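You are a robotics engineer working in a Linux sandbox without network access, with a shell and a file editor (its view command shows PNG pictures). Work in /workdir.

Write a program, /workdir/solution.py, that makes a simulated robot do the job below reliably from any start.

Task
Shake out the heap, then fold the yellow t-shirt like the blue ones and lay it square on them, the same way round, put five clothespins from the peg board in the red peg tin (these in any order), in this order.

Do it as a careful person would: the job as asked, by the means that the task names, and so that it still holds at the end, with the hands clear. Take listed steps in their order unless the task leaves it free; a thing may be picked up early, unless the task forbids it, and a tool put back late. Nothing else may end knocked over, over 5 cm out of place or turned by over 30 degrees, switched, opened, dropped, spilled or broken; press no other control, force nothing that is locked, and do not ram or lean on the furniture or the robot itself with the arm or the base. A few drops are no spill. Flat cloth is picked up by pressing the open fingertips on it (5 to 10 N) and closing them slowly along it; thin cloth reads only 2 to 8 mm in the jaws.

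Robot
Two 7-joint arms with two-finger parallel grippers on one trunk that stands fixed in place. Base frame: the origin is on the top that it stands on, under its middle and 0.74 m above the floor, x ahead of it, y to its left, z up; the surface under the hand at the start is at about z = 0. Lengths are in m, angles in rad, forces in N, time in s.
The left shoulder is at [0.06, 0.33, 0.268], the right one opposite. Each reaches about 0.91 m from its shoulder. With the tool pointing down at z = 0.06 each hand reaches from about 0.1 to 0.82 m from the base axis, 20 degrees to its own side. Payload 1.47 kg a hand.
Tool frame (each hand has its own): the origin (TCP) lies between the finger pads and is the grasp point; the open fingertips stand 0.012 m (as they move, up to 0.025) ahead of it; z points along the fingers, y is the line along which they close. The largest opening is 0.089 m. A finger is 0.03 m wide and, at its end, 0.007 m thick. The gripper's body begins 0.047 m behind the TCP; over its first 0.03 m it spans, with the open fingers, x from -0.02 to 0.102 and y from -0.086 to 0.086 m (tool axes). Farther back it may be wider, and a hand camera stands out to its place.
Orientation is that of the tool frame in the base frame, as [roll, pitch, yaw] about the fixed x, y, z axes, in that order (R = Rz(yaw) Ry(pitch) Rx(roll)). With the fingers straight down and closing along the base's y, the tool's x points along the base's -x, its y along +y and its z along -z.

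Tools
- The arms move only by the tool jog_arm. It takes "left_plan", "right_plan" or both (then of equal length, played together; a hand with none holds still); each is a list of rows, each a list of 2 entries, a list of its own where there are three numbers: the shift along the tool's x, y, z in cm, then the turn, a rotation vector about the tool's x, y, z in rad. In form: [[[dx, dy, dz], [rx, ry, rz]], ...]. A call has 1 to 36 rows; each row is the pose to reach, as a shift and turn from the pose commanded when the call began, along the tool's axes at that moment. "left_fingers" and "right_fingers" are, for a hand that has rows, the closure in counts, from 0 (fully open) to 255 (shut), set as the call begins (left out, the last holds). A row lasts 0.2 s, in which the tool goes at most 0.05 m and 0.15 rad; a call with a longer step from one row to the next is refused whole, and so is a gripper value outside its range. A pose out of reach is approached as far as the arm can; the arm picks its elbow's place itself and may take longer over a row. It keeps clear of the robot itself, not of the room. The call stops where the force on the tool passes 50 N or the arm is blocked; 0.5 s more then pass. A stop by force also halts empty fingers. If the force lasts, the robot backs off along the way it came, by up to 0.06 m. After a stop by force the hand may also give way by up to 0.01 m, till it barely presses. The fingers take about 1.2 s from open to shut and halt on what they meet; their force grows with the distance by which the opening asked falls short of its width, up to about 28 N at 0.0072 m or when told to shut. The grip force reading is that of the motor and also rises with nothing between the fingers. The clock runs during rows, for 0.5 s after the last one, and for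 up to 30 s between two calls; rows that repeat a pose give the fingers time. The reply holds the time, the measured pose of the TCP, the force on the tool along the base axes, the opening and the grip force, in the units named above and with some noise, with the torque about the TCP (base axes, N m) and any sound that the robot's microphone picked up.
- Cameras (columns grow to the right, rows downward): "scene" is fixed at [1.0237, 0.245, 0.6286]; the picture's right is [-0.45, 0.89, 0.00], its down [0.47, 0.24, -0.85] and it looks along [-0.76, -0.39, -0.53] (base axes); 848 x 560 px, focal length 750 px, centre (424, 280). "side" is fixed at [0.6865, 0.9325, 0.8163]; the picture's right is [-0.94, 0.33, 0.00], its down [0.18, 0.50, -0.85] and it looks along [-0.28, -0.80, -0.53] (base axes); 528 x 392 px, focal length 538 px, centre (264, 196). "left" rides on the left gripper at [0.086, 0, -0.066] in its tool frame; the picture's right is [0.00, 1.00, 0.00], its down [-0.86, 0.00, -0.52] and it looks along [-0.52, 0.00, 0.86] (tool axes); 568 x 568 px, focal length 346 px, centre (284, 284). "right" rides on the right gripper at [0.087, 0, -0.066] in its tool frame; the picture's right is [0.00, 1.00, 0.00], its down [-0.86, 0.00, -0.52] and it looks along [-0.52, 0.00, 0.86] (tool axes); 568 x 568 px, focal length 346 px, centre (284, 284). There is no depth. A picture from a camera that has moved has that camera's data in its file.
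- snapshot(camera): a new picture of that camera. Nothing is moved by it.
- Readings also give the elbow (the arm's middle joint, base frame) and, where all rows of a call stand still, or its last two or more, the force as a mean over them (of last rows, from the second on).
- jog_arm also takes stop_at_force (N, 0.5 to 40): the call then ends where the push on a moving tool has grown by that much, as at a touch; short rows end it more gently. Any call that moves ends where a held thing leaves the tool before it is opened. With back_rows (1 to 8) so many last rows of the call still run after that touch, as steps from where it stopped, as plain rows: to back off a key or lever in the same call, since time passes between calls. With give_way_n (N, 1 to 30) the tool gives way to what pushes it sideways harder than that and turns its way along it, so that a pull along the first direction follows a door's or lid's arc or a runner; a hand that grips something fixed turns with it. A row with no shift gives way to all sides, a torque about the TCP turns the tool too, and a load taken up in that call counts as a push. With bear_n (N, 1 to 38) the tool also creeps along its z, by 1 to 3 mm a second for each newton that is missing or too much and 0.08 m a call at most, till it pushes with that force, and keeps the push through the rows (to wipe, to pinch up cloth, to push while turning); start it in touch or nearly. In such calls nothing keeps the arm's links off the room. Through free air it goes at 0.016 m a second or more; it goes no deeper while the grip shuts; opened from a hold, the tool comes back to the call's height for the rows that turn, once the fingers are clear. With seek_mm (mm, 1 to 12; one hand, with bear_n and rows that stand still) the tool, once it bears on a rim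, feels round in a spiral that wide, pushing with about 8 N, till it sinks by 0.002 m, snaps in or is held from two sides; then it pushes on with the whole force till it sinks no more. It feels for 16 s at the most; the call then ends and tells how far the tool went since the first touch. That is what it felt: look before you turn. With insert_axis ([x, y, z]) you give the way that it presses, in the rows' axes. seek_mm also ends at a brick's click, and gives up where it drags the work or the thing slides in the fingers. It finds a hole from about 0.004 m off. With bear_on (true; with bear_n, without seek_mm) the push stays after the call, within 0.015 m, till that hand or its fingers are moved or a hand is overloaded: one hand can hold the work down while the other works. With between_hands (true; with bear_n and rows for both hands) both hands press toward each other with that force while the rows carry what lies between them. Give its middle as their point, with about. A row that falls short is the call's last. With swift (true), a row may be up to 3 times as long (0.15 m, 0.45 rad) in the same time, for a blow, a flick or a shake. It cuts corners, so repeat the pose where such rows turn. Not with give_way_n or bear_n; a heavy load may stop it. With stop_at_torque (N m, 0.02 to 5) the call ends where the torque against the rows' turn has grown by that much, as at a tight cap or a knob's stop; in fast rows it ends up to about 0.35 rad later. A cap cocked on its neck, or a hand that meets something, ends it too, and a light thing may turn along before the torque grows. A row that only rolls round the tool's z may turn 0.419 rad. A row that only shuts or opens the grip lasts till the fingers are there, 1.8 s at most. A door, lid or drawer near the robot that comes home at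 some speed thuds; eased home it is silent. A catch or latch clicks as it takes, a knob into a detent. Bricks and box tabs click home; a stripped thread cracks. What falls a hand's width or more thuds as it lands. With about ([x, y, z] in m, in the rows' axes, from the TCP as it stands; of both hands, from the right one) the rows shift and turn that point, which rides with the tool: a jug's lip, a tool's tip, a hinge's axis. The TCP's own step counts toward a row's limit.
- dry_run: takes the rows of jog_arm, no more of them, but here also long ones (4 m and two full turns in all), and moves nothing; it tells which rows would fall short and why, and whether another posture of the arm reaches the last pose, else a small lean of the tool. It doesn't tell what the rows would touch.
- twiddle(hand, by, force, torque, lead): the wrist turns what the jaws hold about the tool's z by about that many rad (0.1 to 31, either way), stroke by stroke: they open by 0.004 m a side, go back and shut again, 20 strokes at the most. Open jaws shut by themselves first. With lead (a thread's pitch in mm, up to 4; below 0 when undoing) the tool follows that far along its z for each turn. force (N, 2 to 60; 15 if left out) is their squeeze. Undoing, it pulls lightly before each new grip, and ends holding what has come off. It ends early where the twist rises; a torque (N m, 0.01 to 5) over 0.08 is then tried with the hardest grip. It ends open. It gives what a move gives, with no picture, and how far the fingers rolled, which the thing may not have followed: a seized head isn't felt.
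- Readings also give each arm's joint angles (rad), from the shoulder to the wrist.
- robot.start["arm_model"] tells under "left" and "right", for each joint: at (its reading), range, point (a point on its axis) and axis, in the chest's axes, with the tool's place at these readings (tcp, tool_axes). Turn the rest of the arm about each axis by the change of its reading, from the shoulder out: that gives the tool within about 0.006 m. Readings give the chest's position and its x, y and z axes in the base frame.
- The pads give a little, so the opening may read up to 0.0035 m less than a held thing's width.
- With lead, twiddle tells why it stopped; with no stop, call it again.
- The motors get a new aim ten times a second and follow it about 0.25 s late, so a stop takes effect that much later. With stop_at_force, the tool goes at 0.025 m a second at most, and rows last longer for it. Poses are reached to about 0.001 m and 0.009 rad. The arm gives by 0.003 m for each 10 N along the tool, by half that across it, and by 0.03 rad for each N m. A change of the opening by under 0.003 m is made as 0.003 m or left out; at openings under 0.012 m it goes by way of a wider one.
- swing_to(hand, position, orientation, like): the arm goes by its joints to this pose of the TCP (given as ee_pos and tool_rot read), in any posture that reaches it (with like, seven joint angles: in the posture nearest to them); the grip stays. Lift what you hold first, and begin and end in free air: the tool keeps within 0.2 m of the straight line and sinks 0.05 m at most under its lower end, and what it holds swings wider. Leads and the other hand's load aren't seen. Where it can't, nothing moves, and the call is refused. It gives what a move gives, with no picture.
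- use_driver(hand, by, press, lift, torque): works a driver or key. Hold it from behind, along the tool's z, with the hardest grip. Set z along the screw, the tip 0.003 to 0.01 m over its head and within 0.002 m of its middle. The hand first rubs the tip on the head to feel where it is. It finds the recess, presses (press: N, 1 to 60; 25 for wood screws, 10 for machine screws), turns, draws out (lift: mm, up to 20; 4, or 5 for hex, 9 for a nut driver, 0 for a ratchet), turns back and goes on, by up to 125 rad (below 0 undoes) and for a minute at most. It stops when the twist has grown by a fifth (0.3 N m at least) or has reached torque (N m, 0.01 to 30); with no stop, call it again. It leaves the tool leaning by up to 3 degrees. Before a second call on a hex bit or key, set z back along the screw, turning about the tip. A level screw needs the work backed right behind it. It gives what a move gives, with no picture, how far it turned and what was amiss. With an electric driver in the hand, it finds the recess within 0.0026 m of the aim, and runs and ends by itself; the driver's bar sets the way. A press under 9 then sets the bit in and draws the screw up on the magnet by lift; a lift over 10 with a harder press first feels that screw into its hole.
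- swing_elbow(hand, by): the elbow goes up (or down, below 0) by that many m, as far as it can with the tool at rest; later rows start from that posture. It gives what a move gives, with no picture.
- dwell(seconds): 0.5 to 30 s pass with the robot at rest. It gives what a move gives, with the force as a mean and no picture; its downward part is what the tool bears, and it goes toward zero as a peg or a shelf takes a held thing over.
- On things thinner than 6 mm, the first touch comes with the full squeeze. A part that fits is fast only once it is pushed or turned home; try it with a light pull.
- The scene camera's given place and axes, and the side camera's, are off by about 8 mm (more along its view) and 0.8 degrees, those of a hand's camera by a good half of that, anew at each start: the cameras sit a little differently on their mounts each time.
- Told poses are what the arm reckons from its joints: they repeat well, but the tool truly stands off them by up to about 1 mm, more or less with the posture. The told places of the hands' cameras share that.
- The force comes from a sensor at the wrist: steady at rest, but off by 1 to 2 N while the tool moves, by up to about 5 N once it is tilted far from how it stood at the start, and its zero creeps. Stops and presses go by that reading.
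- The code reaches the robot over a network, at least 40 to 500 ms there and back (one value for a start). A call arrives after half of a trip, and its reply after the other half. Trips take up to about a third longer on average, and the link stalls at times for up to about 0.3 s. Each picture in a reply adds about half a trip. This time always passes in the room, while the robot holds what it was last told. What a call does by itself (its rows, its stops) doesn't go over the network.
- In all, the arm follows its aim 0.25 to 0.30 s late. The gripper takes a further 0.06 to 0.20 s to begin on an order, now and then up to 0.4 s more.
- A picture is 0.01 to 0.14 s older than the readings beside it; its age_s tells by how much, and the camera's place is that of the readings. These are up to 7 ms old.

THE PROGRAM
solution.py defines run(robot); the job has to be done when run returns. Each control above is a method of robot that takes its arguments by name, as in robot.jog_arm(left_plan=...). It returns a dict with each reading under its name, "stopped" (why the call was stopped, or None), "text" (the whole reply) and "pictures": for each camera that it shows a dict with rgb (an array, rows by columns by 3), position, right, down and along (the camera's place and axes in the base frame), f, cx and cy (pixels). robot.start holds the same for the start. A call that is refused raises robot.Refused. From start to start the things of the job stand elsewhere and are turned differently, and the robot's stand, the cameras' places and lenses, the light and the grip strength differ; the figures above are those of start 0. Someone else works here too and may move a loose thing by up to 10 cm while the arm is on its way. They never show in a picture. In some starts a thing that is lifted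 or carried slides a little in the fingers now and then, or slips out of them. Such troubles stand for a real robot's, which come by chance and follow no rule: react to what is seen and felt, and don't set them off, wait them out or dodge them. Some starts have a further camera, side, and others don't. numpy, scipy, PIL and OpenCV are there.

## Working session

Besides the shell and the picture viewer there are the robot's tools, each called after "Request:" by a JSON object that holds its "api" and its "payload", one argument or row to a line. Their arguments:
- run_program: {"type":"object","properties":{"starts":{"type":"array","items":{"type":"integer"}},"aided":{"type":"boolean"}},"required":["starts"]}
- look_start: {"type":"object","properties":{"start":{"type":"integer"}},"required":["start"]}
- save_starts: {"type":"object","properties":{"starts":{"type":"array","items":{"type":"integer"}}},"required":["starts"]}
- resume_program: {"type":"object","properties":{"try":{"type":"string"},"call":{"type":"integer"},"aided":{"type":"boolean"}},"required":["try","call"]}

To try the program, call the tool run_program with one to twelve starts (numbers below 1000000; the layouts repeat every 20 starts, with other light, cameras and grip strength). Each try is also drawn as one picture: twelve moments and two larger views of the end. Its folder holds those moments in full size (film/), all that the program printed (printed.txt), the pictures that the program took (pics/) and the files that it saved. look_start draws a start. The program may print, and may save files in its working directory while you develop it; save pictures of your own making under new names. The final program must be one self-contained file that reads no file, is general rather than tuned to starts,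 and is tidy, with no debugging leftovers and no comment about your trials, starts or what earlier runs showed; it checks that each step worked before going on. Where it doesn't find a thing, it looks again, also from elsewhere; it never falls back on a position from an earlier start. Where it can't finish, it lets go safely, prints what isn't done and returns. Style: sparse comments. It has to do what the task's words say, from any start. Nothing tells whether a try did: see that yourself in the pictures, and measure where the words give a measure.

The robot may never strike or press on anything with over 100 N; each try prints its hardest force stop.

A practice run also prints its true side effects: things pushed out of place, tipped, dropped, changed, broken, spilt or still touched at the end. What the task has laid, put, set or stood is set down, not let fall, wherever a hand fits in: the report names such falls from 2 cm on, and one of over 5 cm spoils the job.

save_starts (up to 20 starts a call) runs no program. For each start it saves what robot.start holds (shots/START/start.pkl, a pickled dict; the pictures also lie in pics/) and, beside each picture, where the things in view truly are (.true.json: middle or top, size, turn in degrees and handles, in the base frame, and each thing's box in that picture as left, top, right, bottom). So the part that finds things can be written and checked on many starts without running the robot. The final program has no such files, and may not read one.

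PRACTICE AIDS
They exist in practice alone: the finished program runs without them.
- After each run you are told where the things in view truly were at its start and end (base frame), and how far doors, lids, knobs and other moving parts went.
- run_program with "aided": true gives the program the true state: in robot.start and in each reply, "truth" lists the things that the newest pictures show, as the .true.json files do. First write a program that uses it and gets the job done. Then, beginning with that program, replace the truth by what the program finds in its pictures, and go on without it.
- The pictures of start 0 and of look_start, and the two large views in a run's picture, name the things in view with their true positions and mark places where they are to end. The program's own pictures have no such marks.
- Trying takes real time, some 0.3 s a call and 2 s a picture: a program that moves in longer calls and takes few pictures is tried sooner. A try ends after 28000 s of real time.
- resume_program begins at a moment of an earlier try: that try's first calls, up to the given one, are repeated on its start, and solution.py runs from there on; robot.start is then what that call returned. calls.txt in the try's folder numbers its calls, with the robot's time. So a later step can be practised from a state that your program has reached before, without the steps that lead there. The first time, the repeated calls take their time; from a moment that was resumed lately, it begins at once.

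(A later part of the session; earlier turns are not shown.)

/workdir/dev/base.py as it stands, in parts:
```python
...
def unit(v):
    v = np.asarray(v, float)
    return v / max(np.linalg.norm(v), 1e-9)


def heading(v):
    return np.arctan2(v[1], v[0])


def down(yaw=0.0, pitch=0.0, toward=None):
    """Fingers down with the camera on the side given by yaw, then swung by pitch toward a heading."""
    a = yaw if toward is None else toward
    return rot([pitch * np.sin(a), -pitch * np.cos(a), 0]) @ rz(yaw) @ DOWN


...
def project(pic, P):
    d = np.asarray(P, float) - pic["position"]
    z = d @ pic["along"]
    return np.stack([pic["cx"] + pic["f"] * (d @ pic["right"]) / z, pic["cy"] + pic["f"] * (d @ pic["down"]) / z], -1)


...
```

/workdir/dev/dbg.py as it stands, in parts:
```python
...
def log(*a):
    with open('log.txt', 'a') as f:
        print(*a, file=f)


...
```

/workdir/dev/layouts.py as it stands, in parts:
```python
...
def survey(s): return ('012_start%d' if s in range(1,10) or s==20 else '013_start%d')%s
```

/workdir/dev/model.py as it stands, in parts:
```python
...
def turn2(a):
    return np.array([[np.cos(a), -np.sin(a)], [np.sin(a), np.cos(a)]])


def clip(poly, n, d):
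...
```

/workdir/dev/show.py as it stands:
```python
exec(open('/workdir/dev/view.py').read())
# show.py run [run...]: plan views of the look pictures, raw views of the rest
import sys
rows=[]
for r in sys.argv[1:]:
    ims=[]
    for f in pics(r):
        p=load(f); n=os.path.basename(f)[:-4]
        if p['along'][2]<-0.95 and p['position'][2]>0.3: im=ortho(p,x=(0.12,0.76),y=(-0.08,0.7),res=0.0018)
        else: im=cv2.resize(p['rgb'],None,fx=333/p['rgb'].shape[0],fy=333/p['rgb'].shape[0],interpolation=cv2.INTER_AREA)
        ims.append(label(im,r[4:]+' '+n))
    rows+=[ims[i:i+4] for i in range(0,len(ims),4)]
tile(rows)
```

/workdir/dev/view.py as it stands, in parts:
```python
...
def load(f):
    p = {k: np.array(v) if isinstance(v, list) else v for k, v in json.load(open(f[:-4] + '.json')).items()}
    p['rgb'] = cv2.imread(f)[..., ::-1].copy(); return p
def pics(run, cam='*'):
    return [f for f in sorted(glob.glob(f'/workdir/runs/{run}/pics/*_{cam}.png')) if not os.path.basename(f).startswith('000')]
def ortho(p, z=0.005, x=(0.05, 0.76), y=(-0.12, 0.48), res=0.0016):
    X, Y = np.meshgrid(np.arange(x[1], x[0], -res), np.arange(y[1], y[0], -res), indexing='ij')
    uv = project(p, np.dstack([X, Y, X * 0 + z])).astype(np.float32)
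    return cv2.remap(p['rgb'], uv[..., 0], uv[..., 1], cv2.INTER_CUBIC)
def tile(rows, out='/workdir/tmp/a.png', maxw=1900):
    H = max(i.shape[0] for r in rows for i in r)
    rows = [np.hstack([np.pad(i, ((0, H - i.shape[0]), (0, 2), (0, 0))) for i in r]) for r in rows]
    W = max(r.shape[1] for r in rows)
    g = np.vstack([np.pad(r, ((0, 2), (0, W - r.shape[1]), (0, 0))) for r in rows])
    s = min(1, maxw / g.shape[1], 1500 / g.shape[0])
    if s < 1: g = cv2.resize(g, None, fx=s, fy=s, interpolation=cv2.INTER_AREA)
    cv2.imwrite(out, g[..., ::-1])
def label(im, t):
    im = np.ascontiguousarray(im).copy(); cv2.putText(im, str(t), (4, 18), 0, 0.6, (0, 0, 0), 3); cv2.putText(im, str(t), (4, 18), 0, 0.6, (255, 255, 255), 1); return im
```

```bash
cd /workdir/dev; grep -E "packet|PILE" ../runs/014_start19/log.txt | cut -c1-900; grep -E "bear_n" -A1 ../runs/014_start19/log.txt | cut -c1-200; python3 show.py 014_start19
```

```text
packet [0.565 0.514] [-0.937  0.348] 0.23896309733390808 0.2526762783527374
PILE [{'name': 'folded blue t-shirt', 'centre': [0.58, 0.518, 0.031], 'size': [0.189, 0.229, 0.021], 'yaw': 71.0, 'tilt': 0, 'foot_top_z': [0.021, 0.042]}, {'name': 'folded blue t-shirt', 'centre': [0.585, 0.524, 0.01], 'size': [0.189, 0.229, 0.021], 'yaw': 69.0, 'tilt': 0, 'foot_top_z': [-0.002, 0.022]}]
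packet [0.567 0.515] [-0.923  0.385] 0.23830768465995789 0.2547692358493805
PILE [{'name': 'folded blue t-shirt', 'centre': [0.58, 0.518, 0.031], 'size': [0.189, 0.229, 0.021], 'yaw': 71.0, 'tilt': 0, 'foot_top_z': [0.021, 0.042]}, {'name': 'folded blue t-shirt', 'centre': [0.585, 0.524, 0.01], 'size': [0.189, 0.229, 0.021], 'yaw': 69.0, 'tilt': 0, 'foot_top_z': [-0.002, 0.022]}]
packet [0.558 0.51 ] [-0.953  0.303] 0.24186989665031433 0.24672116339206696
PILE [{'name': 'folded blue t-shirt', 'centre': [0.58, 0.518, 0.031], 'size': [0.189, 0.229, 0.021], 'yaw': 71.0, 'tilt': 0, 'foot_top_z': [0.021, 0.042]}, {'name': 'folded blue t-shirt', 'centre': [0.585, 0.524, 0.01], 'size': [0.189, 0.229, 0.021], 'yaw': 69.0, 'tilt': 0, 'foot_top_z': [-0.002, 0.022]}]
[3] jog_arm real=16 t=199.1 bear_n=2.5 left_plan=4
      l p=[0.5746, 0.4898, 0.0699] o=0.0887 F=[-0.1, -0.3, 0.4] q=[0.052, 0.466, -0.382, 1.941, 0.244, 0.78, -0.801] ez=0.5079
--
[4] jog_arm real=26 t=200.5 bear_n=2.5 left_plan=4
      l p=[0.575, 0.4899, 0.067] o=0.0887 F=[-0.1, -0.1, 0.9] q=[0.051, 0.473, -0.38, 1.943, 0.248, 0.773, -0.803] ez=0.5071
--
[5] jog_arm real=35 t=201.9 bear_n=2.5 left_plan=4
      l p=[0.5749, 0.49, 0.0648] o=0.0887 F=[-0.1, -0.1, 1.5] q=[0.049, 0.476, -0.379, 1.943, 0.25, 0.768, -0.805] ez=0.5061
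--
[6] jog_arm real=45 t=203.3 bear_n=2.5 left_plan=4
      l p=[0.575, 0.49, 0.0643] o=0.0887 F=[0.0, -0.1, 1.9] q=[0.049, 0.478, -0.379, 1.943, 0.25, 0.768, -0.805] ez=0.5059
--
[7] jog_arm real=57 t=204.9 bear_n=2.5 left_plan=5
      l p=[0.5848, 0.5177, 0.0636] o=0.0893 F=[-0.7, -1.5, 1.7] q=[-0.009, 0.531, -0.374, 1.861, 0.264, 0.799, -0.852] ez=0.4959
--
[12] jog_arm real=119 t=212.6 bear_n=2.5 left_plan=4
      l p=[0.5846, 0.5176, 0.068] o=0.0887 F=[-0.3, -0.1, 0.7] q=[-0.019, 0.518, -0.36, 1.862, 0.246, 0.805, -0.841] ez=0.4979
--
[13] jog_arm real=141 t=214.0 bear_n=2.5 left_plan=4
      l p=[0.5847, 0.5179, 0.0658] o=0.0887 F=[-0.1, -0.2, 1.4] q=[-0.021, 0.524, -0.358, 1.862, 0.248, 0.799, -0.843] ez=0.497
--
[14] jog_arm real=160 t=215.4 bear_n=2.5 left_plan=4
      l p=[0.585, 0.5181, 0.0645] o=0.0887 F=[-0.1, -0.1, 1.6] q=[-0.021, 0.525, -0.358, 1.862, 0.25, 0.796, -0.843] ez=0.497
--
[15] jog_arm real=174 t=216.8 bear_n=2.5 left_plan=4
      l p=[0.5851, 0.5181, 0.0641] o=0.0887 F=[0.0, -0.1, 1.9] q=[-0.023, 0.527, -0.358, 1.862, 0.25, 0.796, -0.845] ez=0.497
--
[16] jog_arm real=184 t=218.0 bear_n=2.5 left_plan=3
      l p=[0.5843, 0.5184, 0.0636] o=0.0887 F=[-0.7, 0.0, 1.6] q=[-0.045, 0.525, -0.33, 1.859, 0.222, 0.798, -0.972] ez=0.497
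--
[21] jog_arm real=219 t=225.1 bear_n=5 left_plan=4
      l p=[0.5857, 0.5179, 0.0633] o=0.0887 F=[-0.3, -0.1, 2.3] q=[-0.056, 0.524, -0.318, 1.862, 0.222, 0.787, -0.822] ez=0.4971
--
[22] jog_arm real=231 t=226.5 bear_n=5 left_plan=4
      l p=[0.5856, 0.5181, 0.0621] o=0.0887 F=[-0.5, -0.1, 3.9] q=[-0.056, 0.524, -0.318, 1.864, 0.222, 0.784, -0.822] ez=0.4969
--
[23] jog_arm real=244 t=227.9 bear_n=5 left_plan=4
      l p=[0.5669, 0.5172, 0.0615] o=0.0887 F=[2.9, -0.3, 4.6] q=[-0.03, 0.48, -0.349, 1.943, 0.232, 0.756, -0.703] ez=0.505
```

View /workdir/tmp/a.png

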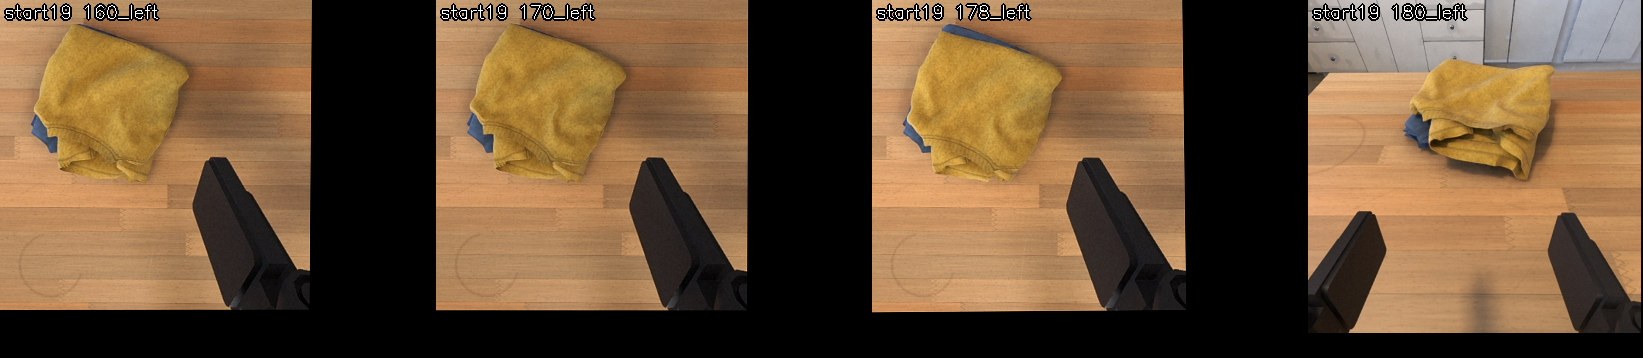

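```bash
cd /workdir/dev; grep -E "^TEE" ../runs/011_start19/log.txt | tail -n 3| cut -c1-600; echo; grep -E "^TEE" ../runs/014_start19/log.txt | cut -c1-600;  python3 show.py 011_start19
```

```text
TEE {'name': 'yellow t-shirt', 'centre': [0.269, 0.178, 0.015], 'corners': [[0.349, 0.281, 0.013], [0.163, 0.248, 0.005], [0.143, 0.099, 0.008], [0.344, 0.083, 0.017]], 'top_z': 0.045, 'own_corners': [[0.17, 0.192, 0.016], [0.18, 0.179, 0.005], [0.31, 0.173, 0.011], [0.296, 0.179, 0.019]], 'lies_open': 0.27, 'neck': [0.185, 0.185, 0.03]}
TEE {'name': 'yellow t-shirt', 'centre': [0.297, 0.386, 0.014], 'corners': [[0.406, 0.457, 0.023], [0.195, 0.478, 0.022], [0.152, 0.344, 0.009], [0.341, 0.272, 0.018]], 'top_z': 0.046, 'own_corners': [[0.203, 0.424, 0.017], [0.209, 0.411, 0.005], [0.335, 0.368, 0.012], [0.323, 0.377, 0.018]], 'lies_open': 0.28, 'neck': [0.217, 0.422, 0.026]}
TEE {'name': 'yellow t-shirt', 'centre': [0.584, 0.482, 0.051], 'corners': [[0.696, 0.561, 0.063], [0.464, 0.571, 0.051], [0.439, 0.441, 0.02], [0.634, 0.374, 0.061]], 'top_z': 0.077, 'own_corners': [[0.483, 0.512, 0.058], [0.488, 0.498, 0.047], [0.617, 0.464, 0.052], [0.608, 0.471, 0.057]], 'lies_open': 0.29, 'neck': [0.507, 0.522, 0.062]}

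TEE {'name': 'yellow t-shirt', 'centre': [0.586, 0.491, 0.052], 'corners': [[0.7, 0.56, 0.06], [0.472, 0.579, 0.058], [0.44, 0.439, 0.025], [0.629, 0.378, 0.057]], 'top_z': 0.086, 'own_corners': [[0.488, 0.529, 0.056], [0.488, 0.499, 0.047], [0.619, 0.471, 0.053], [0.607, 0.486, 0.058]], 'lies_open': 0.3, 'neck': [0.514, 0.543, 0.062]}
TEE {'name': 'yellow t-shirt', 'centre': [0.586, 0.49, 0.052], 'corners': [[0.701, 0.559, 0.059], [0.473, 0.58, 0.057], [0.44, 0.44, 0.023], [0.629, 0.377, 0.054]], 'top_z': 0.083, 'own_corners': [[0.488, 0.53, 0.056], [0.488, 0.499, 0.047], [0.619, 0.469, 0.053], [0.607, 0.485, 0.057]], 'lies_open': 0.3, 'neck': [0.516, 0.545, 0.062]}
TEE {'name': 'yellow t-shirt', 'centre': [0.579, 0.49, 0.051], 'corners': [[0.688, 0.566, 0.063], [0.464, 0.577, 0.051], [0.44, 0.443, 0.008], [0.629, 0.379, 0.054]], 'top_z': 0.083, 'own_corners': [[0.482, 0.525, 0.056], [0.484, 0.494, 0.047], [0.612, 0.47, 0.052], [0.6, 0.485, 0.056]], 'lies_open': 0.3, 'neck': [0.498, 0.538, 0.064]}
```

View /workdir/tmp/a.png

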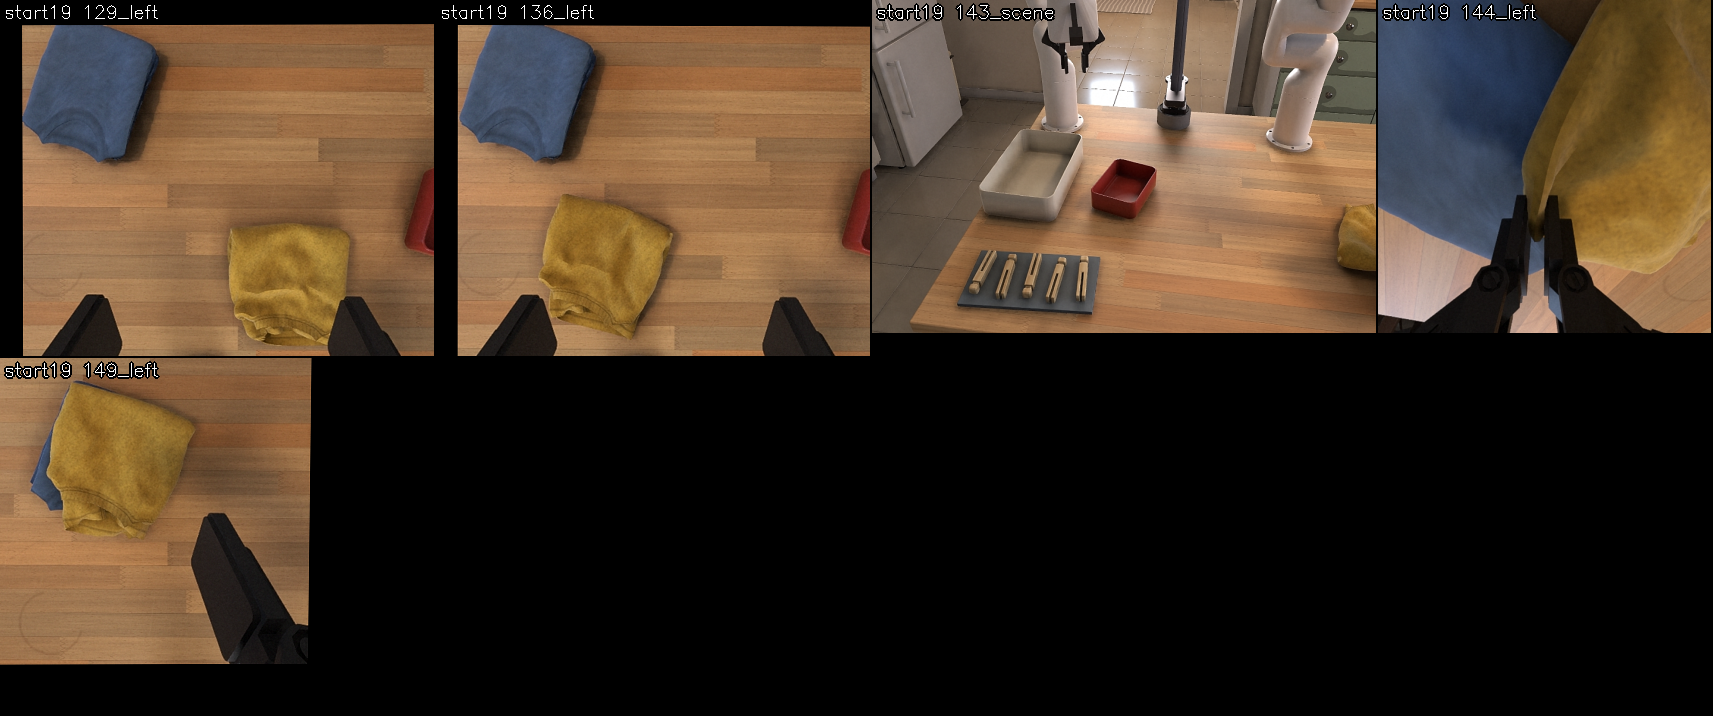

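```bash
cd /workdir/dev; ls ../runs; cat > t2.py <<'E'
exec(open('/workdir/dev/view.py').read())
rows=[]
for r in sorted(glob.glob('/workdir/runs/006_*')):
    r=os.path.basename(r); ims=[]
    for f in pics(r,'left'):
        p=load(f); ims.append(label(ortho(p,x=(0.1,0.76),y=(-0.2,0.56),res=0.003),r[4:]+' '+os.path.basename(f)[:3]))
    if ims: rows.append(ims)
tile(rows)
E
python3 t2.py
```

```text
002_start13
003_start12
004_start10
004_start12
004_start2
004_start3
005_start12
005_start2
005_start3
006_start1
006_start10
006_start12
006_start14
006_start19
006_start2
006_start3
006_start7
007_start19
008_start14
009_start19
010_start19
011_start19
012_start1
012_start2
012_start20
012_start3
012_start4
012_start5
012_start6
012_start7
012_start8
012_start9
013_start0
013_start10
013_start11
013_start12
013_start13
013_start14
013_start15
013_start16
013_start17
013_start18
013_start19
014_start19
```

View /workdir/tmp/a.png

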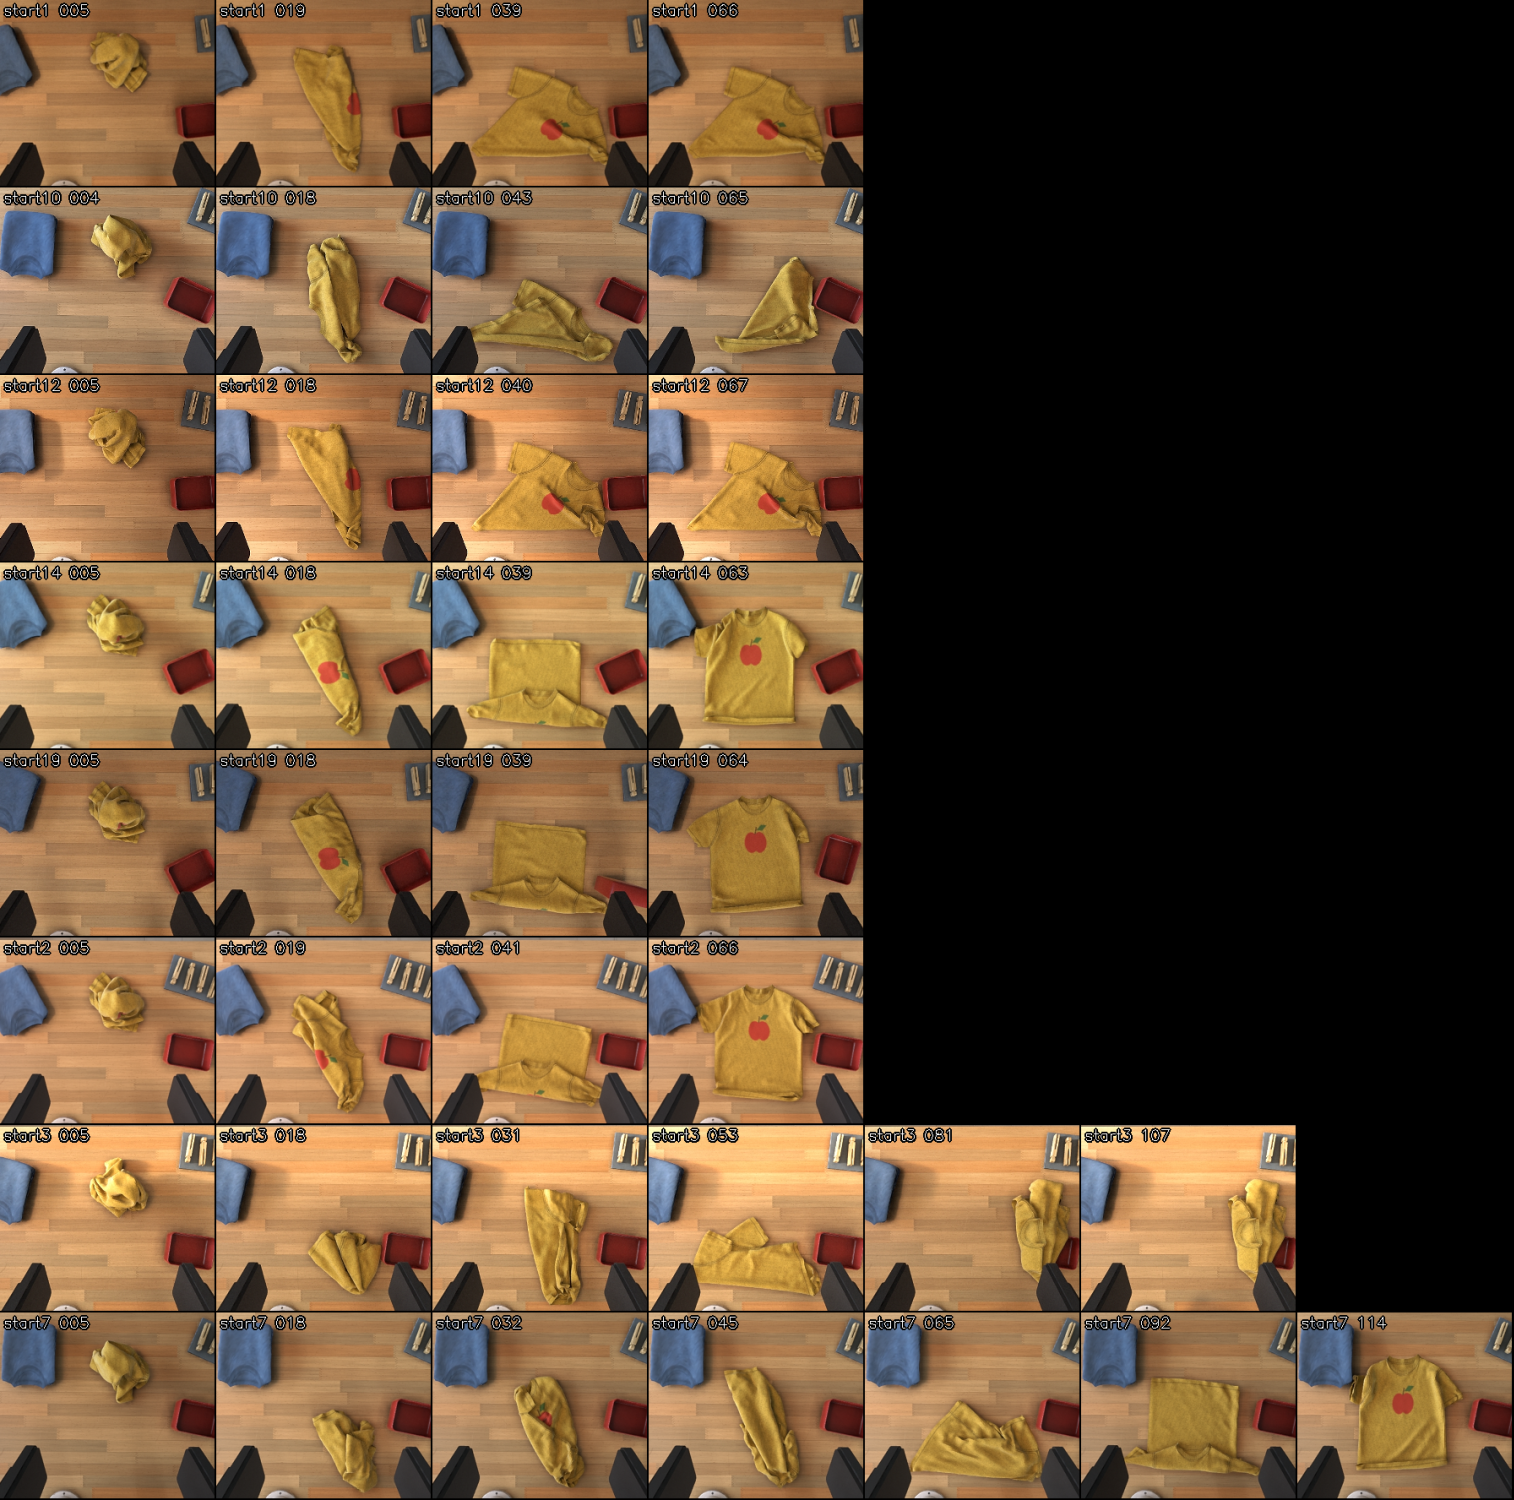

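```bash
cd /workdir/dev; cat showfit.py; cat > t2.py <<'E'
exec(open('/workdir/dev/view.py').read())
rows=[]
for r in ['009_start19','010_start19']:
    ims=[]
    for f in pics(r,'left'):
        p=load(f)
        if p['along'][2]<-0.95: ims.append(label(ortho(p,x=(0.12,0.66),y=(-0.08,0.46),res=0.0017),r[:3]+' '+os.path.basename(f)[:3]))
    if ims: rows.append(ims)
tile(rows)
E
python3 t2.py
```

```text
exec(open('view.py').read()); exec(open('see.py').read()); exec(open('model.py').read())
def px(p): return np.rint(cell(p)[...,::-1]).astype(np.int32)
def show(c,F,t):
    im=c.rgb.copy()
    for p in F.parts: cv2.polylines(im,[px(p)],True,(0,255,255),1)
    for k,p in enumerate(F.keys): cv2.circle(im,tuple(px(p).tolist()),4,(0,0,255) if k<2 else (255,0,255),-1)
    return label(im[60:350,190:490][::-1,::-1],t)
if __name__=='__main__':
  ims=[]
  for r in sorted(glob.glob('/workdir/runs/006_*')):
    r=os.path.basename(r)
    for f in pics(r,'left')[1:]:
        if (r[9:],os.path.basename(f)[:3]) in [('1','066'),('12','067'),('3','081'),('3','107'),('3','018'),('7','018')]: continue
        c=Cloth(load(f)); t=time.time(); F=Fit(c); t=time.time()-t
        ims.append(show(c,F,f'{r[9:]} {F.score:.2f} fl{Fit(c,True).score:.2f} A{c.area:.3f} {t:.1f}s'))
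  tile([ims[k:k+6] for k in range(0,len(ims),6)])
```

View /workdir/tmp/a.png

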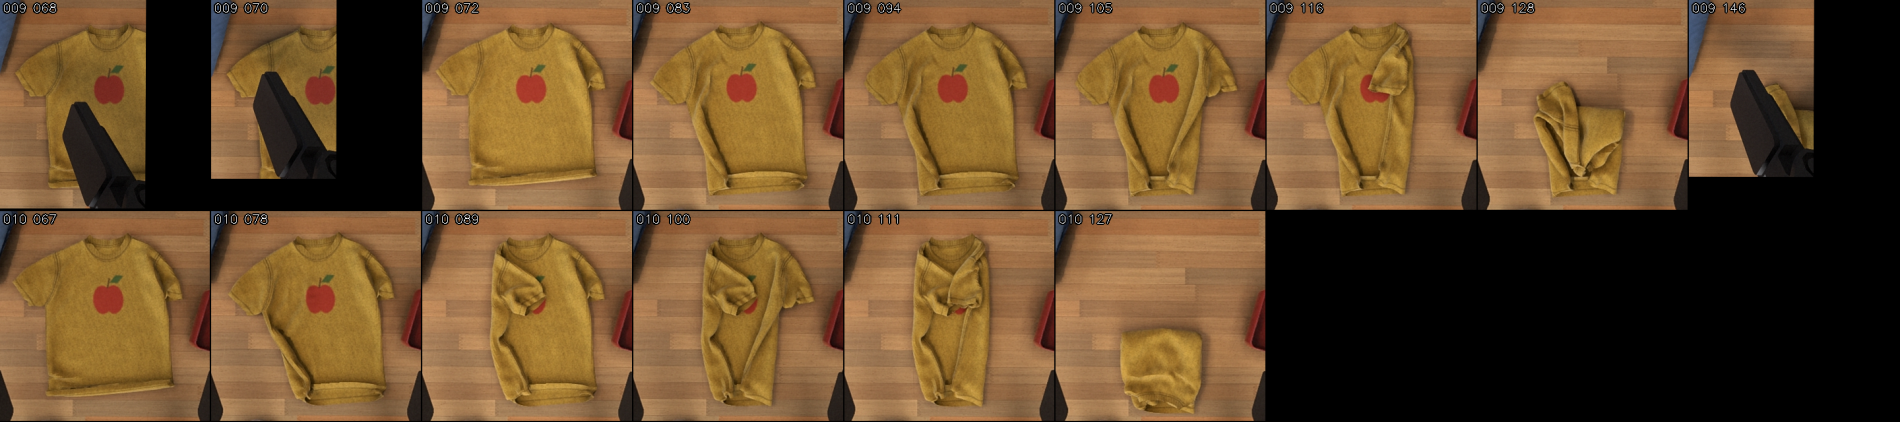

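```bash
cd /workdir/dev; cat > t2.py <<'E'
exec(open('/workdir/dev/view.py').read()); exec(open('layouts.py').read())
ims=[]
for s in range(21):
    p=load(pics(survey(s),'left')[0]); ims.append(label(cv2.resize(p['rgb'],(270,270),interpolation=cv2.INTER_AREA),f"{s} f{p['f']:.0f} {p['rgb'].shape[0]}"))
tile([ims[k:k+7] for k in range(0,21,7)])
E
python3 t2.py
```

```text
(no output)
```

View /workdir/tmp/a.png

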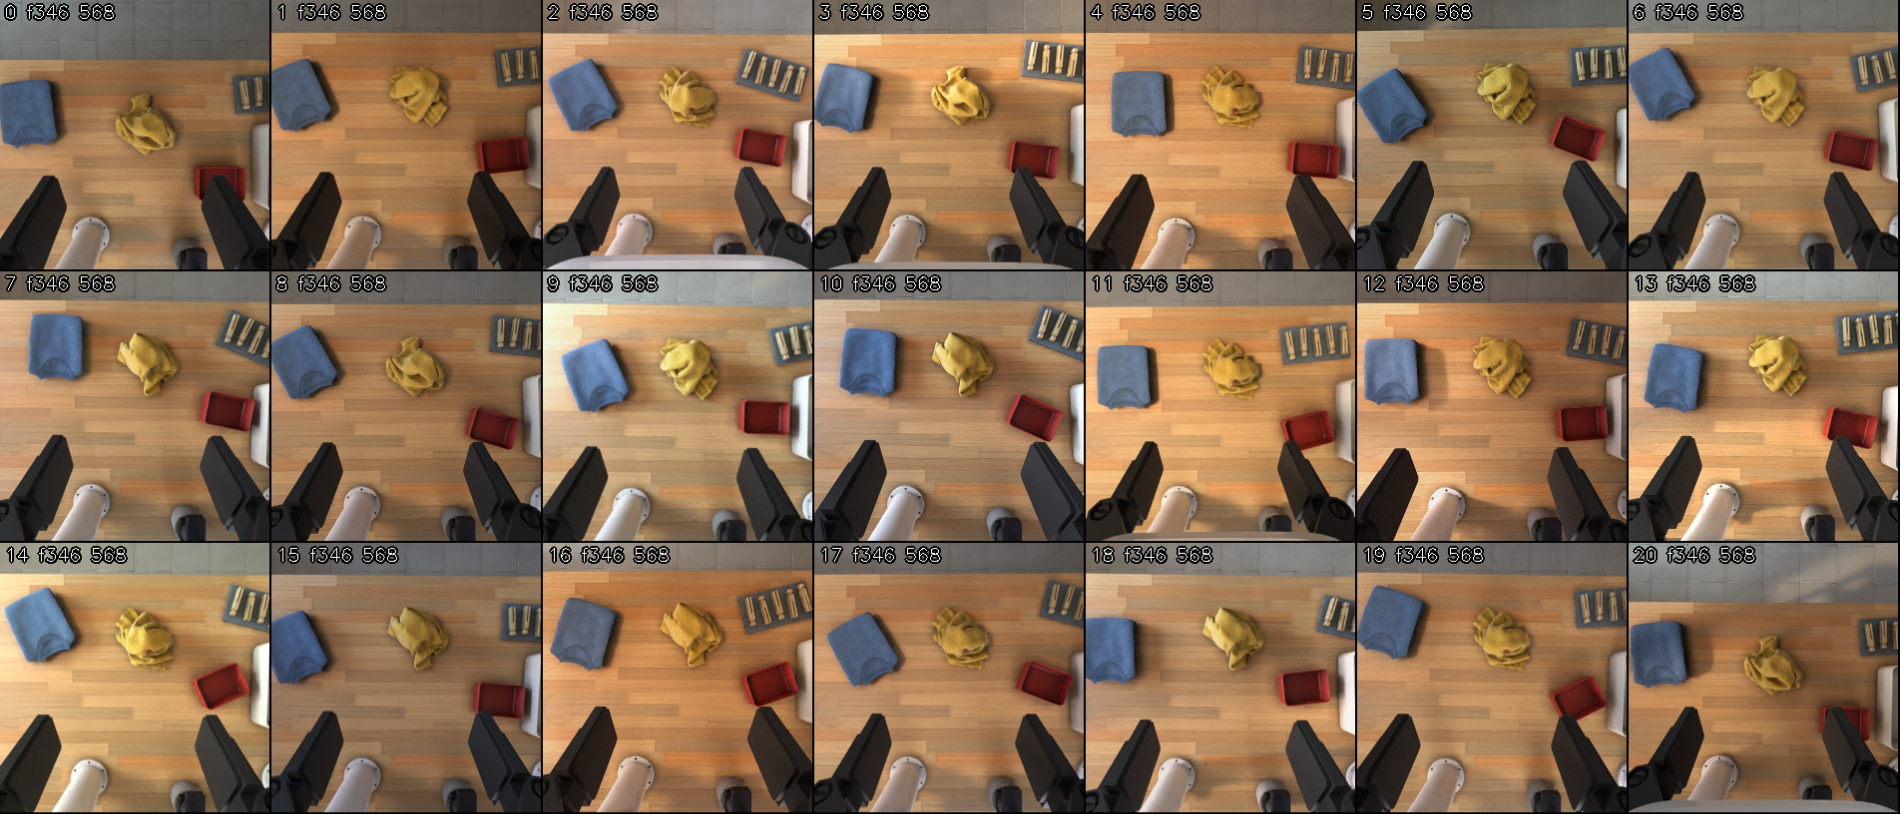

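```bash
cd /workdir/dev; mkdir -p old; cp *.py old/; cat > see.py <<'E'


RES, X0, Y0, NX, NY = 0.002, 0.0, -0.56, 420, 680
GRID = np.dstack(np.meshgrid(X0 + RES * np.arange(NX), Y0 + RES * np.arange(NY), indexing="ij"))


def cell(xy):
    return (np.asarray(xy)[..., :2] - [X0, Y0]) / RES


def sample(field, xy):
    i = np.rint(cell(xy)).astype(int)
    return field[np.clip(i[..., 0], 0, NX - 1), np.clip(i[..., 1], 0, NY - 1)]


def finger_mask(pic, p, R, opening):
    mask = np.zeros(pic["rgb"].shape[:2], np.uint8)
    for s in (1, -1):
        rings = ((0.022, tip(opening) + 0.006, 0.014), (0.026, -0.02, 0.03), (0.04, -0.045, 0.06))
        pts = np.array([[a * x, s * (opening / 2 + y), z] for x, z, out in rings for a in (1, -1) for y in (-0.008, out)])
        cv2.fillConvexPoly(mask, cv2.convexHull(np.rint(project(pic, p + pts @ R.T)).astype(np.int32)), 1)
    return mask


def plan_view(pic, z):
    """The picture as seen from straight above on the plane at height z, and where it is valid."""
    P = np.dstack([GRID, np.full((NX, NY), z)])
    u, v = project(pic, P).astype(np.float32).transpose(2, 0, 1)
    free = 1 - pic["fingers"]
    free[[0, -1]], free[:, [0, -1]] = 0, 0
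    ok = (cv2.remap(free, u, v, cv2.INTER_NEAREST) > 0) & ((P - pic["position"]) @ pic["along"] > 0.02)
    return cv2.remap(pic["rgb"], u, v, cv2.INTER_LINEAR), ok


def chroma(rgb):
    L = np.log(cv2.GaussianBlur(rgb.astype(np.float32), (0, 0), 0.7) + 4)
    return L[..., 0] - L[..., 1], L[..., 1] - L[..., 2]


def is_yellow(rg, gb):
    return (gb - 1.3 * rg > 0.25) & (gb > 0.55) & (rg > 0.05)


def tints(pic, z):
    """Redness and warmth of a plan view, both relative to the table's wood, with its yellow and its valid part."""
    rgb, ok = plan_view(pic, z)
    rg, gb = chroma(rgb)
    yellow = is_yellow(rg, gb)
    wood = ok & ~yellow & (rg > 0.12) & (rg < 0.7) & (gb > 0.12)
    if wood.sum() < 100:
        return 0 * rg, 0 * rg, yellow, ok & False
    return rg - np.median(rg[wood]), rg + gb - np.median((rg + gb)[wood]), yellow, ok


def disc(r):
    return cv2.getStructuringElement(cv2.MORPH_ELLIPSE, (2 * r + 1, 2 * r + 1))


def opened(mask, r):
    return cv2.morphologyEx(mask.astype(np.uint8), cv2.MORPH_OPEN, disc(r)) > 0


def closed(mask, r):
    return cv2.morphologyEx(mask.astype(np.uint8), cv2.MORPH_CLOSE, disc(r)) > 0


def grown(mask, r):
    return cv2.dilate(mask.astype(np.uint8), disc(r)) > 0


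def blobs(mask):
    n, lab, stats, _ = cv2.connectedComponentsWithStats(mask.astype(np.uint8))
    return (lab == 1 + k for k in np.argsort(-stats[1:, 4]))


def biggest(mask):
    return next(blobs(mask), mask & False)


def area(mask):
    return mask.sum() * RES ** 2


def outline(mask):
    c = max(cv2.findContours(mask.astype(np.uint8), cv2.RETR_EXTERNAL, cv2.CHAIN_APPROX_NONE)[0], key=len)[:, 0]
    return GRID[c[:, 1], c[:, 0]]


def hull(mask):
    out = np.zeros(mask.shape, np.uint8)
    if mask.any():
        cv2.fillConvexPoly(out, cv2.convexHull(cv2.findNonZero(mask.astype(np.uint8))), 1)
    return out > 0


def whole(mask, ok):
    return mask.any() and not (grown(mask, 2) & ~ok).any()


def distance(mask):
    """Distance to the mask, negative inside it."""
    outside, inside = (cv2.distanceTransform(m.astype(np.uint8), cv2.DIST_L2, 5) for m in (~mask, mask))
    return np.clip((outside - inside) * RES, -1, 1)


def shirt_mask(rgb, ok):
    """The yellow shirt and the red motif on its chest."""
    rg, gb = chroma(rgb)
    yellow = opened(ok & is_yellow(rg, gb), 1)
    near, motif = grown(biggest(yellow), 3), yellow & False
    for blob in blobs(opened(ok & (rg > 0.75), 1)):
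        if area(blob) < 0.007 and near[grown(blob, 3) & ~blob].mean() > 0.5:
            motif |= blob
    return ndi.binary_fill_holes(biggest(closed(yellow | grown(motif, 1), 1))), motif


class Cloth:
    """The yellow shirt in a picture from above."""

    def __init__(self, pic, z=0.004):
        self.pic = pic
        self.rgb, ok = plan_view(pic, z)
        self.mask, self.motif = shirt_mask(self.rgb, ok)
        self.area = area(self.mask)
        self.found = self.area > 0.004
        if self.found:
            self.whole = whole(self.mask, ok)
            self.edge = outline(self.mask)
            self.pts = GRID[self.mask]
            self.centre = self.pts.mean(0)

    def nearest(self, p):
        return self.edge[np.argmin(np.linalg.norm(self.edge - p, axis=1))]

    def inward(self, p, r=0.04):
        return unit(self.pts[np.linalg.norm(self.pts - p, axis=1) < r].mean(0) - p)

    def ends(self):
        e = self.edge[::2]
        i, j = np.unravel_index(np.argmax(np.linalg.norm(e[:, None] - e, axis=2)), (len(e), len(e)))
        return e[i], e[j]

    def tips(self):
        """Corners of the outline, sharpest first."""
        fill = sample(cv2.filter2D(self.mask.astype(np.float32), -1, disc(18) / np.float32(disc(18).sum())), self.edge)
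        out = []
        for k in np.argsort(fill):
            if fill[k] < 0.48 and all(np.linalg.norm(self.edge[k] - p) > 0.04 for p in out):
                out.append(self.edge[k])
        return out


class Room:
    """What stands on the table besides the shirt, and where the table ends."""

    def __init__(self, posts):
        self.taken, self.bare = np.zeros((2, NX, NY), bool)
        self.posts = np.min([np.linalg.norm(GRID - p, axis=2) for p in posts], 0)

    def update(self, pic):
        red, warm, yellow, ok = tints(pic, 0.0)
        shirt = grown(shirt_mask(*plan_view(pic, 0.0))[0], 3)
        ok &= ~shirt & (self.posts > 0.12)
        thing = opened(closed(opened(ok & ((warm < -0.3) | (red > 0.35)), 1), 6), 4)
        self.taken = np.where(ok, thing, self.taken)
        self.bare |= opened(ok & ~thing, 4)
        table = hull(self.bare) | (GRID[..., 0] < 0.3)
        self.to_edge = distance(~table)
        self.to_thing = np.minimum(distance(self.taken & (self.to_edge > 0.012)), self.posts - 0.075)
E
cat > find.py <<'E'


def camera_offset(a, b):
    """How far the first of two views from one place, turned about the vertical, puts things off."""
    views = []
    for pic in (a, b):
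        rgb, ok = plan_view(pic, 0.0)
        g = np.log(rgb.astype(np.float32).sum(2) + 30)
        g = np.clip(cv2.GaussianBlur(g, (0, 0), 0.8) - cv2.GaussianBlur(g, (0, 0), 4), -0.06, 0.06)
        near = np.linalg.norm(GRID - pic["position"][:2], axis=2) < 0.45 * pic["position"][2]
        views.append(g * (ok & near))
    i, j = np.rint(cell(a["position"])).astype(int)
    A, B = (np.pad(v, 160)[i:i + 320, j:j + 320] for v in views)
    score = cv2.matchTemplate(B, A[20:-20, 20:-20], cv2.TM_CCOEFF_NORMED)
    fine = cv2.resize(score, None, fx=5, fy=5, interpolation=cv2.INTER_CUBIC)
    shift = ((np.array(np.unravel_index(np.argmax(fine), fine.shape)) + 0.5) / 5 - 20.5) * RES
    offset = np.linalg.solve(turn2(heading(b["right"]) - heading(a["right"])) - np.eye(2), shift)
    return offset if score.max() > 0.4 else np.zeros(2)


class Box:
    """A rectangle on the table: centre, axis along its length, width, length."""

    def __init__(self, centre, axis, width, length):
        self.c, self.v, self.w, self.l = np.asarray(centre, float), unit(axis), width, length
        self.u = np.array([self.v[1], -self.v[0]])
        self.yaw = heading(self.v)

    @staticmethod
    def round(mask, like=None):
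        c, (l, w), a = cv2.minAreaRect(outline(mask).astype(np.float32))
        v = turn2(np.radians(a))[:, 0]
        if (w > l) if like is None else abs(v @ like) < 0.707:
            v, w, l = np.array([-v[1], v[0]]), l, w
        return Box(c, v if like is None or v @ like > 0 else -v, w + RES, l + RES)

    def xy(self, u, v):
        return self.c + np.multiply.outer(u, self.u) + np.multiply.outer(v, self.v)

    def uv(self, p):
        return (np.asarray(p)[..., :2] - self.c) @ np.array([self.u, self.v]).T

    def gap(self, p):
        d = np.abs(self.uv(p)) - [self.w / 2, self.l / 2]
        return np.linalg.norm(np.maximum(d, 0), axis=-1) + np.minimum(d.max(-1), 0)


def blue_mask(pic):
    red, warm, yellow, ok = tints(pic, PILE_TOP - 0.006)
    core = biggest(opened(ok & (warm < -0.74), 12))
    if area(core) < 0.008:
        return core & False, ok
    return ndi.binary_fill_holes(biggest(opened(ok & grown(core, 12) & (warm < 0.62 * np.median(warm[core])), 2))), ok


def find_pile(pic):
    """The top blue shirt, with its axis from the collar to the fold."""
    mask, ok = blue_mask(pic)
    if not whole(mask, ok):
        return None
    box = Box.round(mask)
    if not (0.15 < box.w < 0.23 and 0.19 < box.l < 0.27):
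        return None
    u, v = box.uv(GRID[mask]).T
    notch = [np.max(s * v[abs(u) < 0.4 * box.w]) - np.max(s * v[abs(u) < 0.006]) for s in (1, -1)]
    return Box(box.c, box.v * (-1 if notch[0] > notch[1] else 1), box.w, box.l)


def tin_mask(pic):
    red, warm, yellow, ok = tints(pic, TIN_TOP)
    mask = ndi.binary_fill_holes(biggest(closed(opened(ok & (red > 0.35), 1), 2)))
    return mask & (area(mask) > 0.006), ok


def find_tin(pic):
    mask, ok = tin_mask(pic)
    box = Box.round(mask) if whole(mask, ok) else None
    return box if box and 0.085 < box.w < 0.14 and 0.125 < box.l < 0.185 else None
E
cat > lib.py <<'E'
exec(open('/workdir/dev/view.py').read())
for _f in ('see','model','find','layouts'): exec(open(f'/workdir/dev/{_f}.py').read())
PILE_TOP, TIN_TOP = 0.042, 0.05
np.set_printoptions(precision=3, suppress=True, linewidth=200)
def tip(o): return 0.025 - 0.013 * (o / 0.089) ** 2
def over(xy, z, yaw=0.0):
    R = down(yaw, 0.546)
    return np.r_[xy, z] - R @ [0.086, 0, -0.066], R
def loadp(f, pose=None):
    p = load(f)
    if pose is None:
        A = np.array([[0,1,0],[-0.855,0,-0.519],[-0.519,0,0.855]]); R = np.array([p['right'],p['down'],p['along']]).T @ A
        pose = p['position'] - R @ [0.086,0,-0.066], R
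    p['fingers'] = finger_mask(p, *pose, 0.089); return p
def pv(im): return np.ascontiguousarray(im[::-1, ::-1])
E
cat > t2.py <<'E'
exec(open('/workdir/dev/lib.py').read())
ims=[]
for s in range(21):
    fs=pics(survey(s),'left')
    p=loadp(fs[0],over([0.4,0.18],0.58)); r=Room([(0.06,0.33),(0.06,-0.33),(0,0)]); t=time.time()
    r.update(loadp(fs[1],over([0.4,0.18],0.58,-1.57))); r.update(p)
    rgb,ok=plan_view(p,0); im=rgb.copy(); im[~ok]//=2
    im[abs(r.to_thing)<0.003]=(255,0,255); im[abs(r.to_edge)<0.003]=(0,255,0)
    ims.append(label(cv2.resize(pv(im)[:,20:580],None,fx=0.55,fy=0.55,interpolation=cv2.INTER_AREA),f"{s}"))
    P=find_pile(loadp(fs[2],over([0.5,0.47],0.45))); L=LAY[s%20][0]
    print(s, round(time.time()-t,2), None if P is None else (P.c-L[:2], round(np.degrees(P.yaw)-L[2]+90,1), round(P.w,3), round(P.l,3)))
tile([ims[k:k+6] for k in range(0,21,6)])
E
python3 t2.py
```

```text
0 0.17 None
1 0.16 None
2 0.17 (array([-0.001,  0.001]), np.float64(0.0), 0.178, 0.209)
3 0.17 None
4 0.17 (array([-0.001,  0.002]), np.float64(0.0), 0.188, 0.218)
5 0.16 (array([ 0.01 , -0.006]), np.float64(-0.6), 0.183, 0.219)
6 0.17 (array([-0.002,  0.   ]), np.float64(-0.5), 0.18, 0.214)
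7 0.17 (array([ 0.007, -0.   ]), np.float64(-0.5), 0.187, 0.218)
8 0.16 (array([-0.001,  0.005]), np.float64(0.6), 0.182, 0.215)
9 0.18 (array([-0.006,  0.008]), np.float64(-0.2), 0.188, 0.22)
10 0.16 (array([ 0.005, -0.004]), np.float64(-0.8), 0.189, 0.222)
11 0.17 (array([-0.001, -0.001]), np.float64(1.4), 0.177, 0.212)
12 0.17 (array([-0.002,  0.007]), np.float64(0.2), 0.183, 0.22)
13 0.17 (array([ 0.007, -0.002]), np.float64(-0.7), 0.183, 0.217)
14 0.16 (array([0.001, 0.009]), np.float64(-0.5), 0.189, 0.221)
15 0.16 None
16 0.16 (array([ 0.008, -0.004]), np.float64(1.1), 0.184, 0.22)
17 0.16 (array([ 0.001, -0.003]), np.float64(-0.4), 0.184, 0.216)
18 0.16 None
19 0.17 (array([0.002, 0.004]), np.float64(0.6), 0.184, 0.22)
20 0.15 None
```

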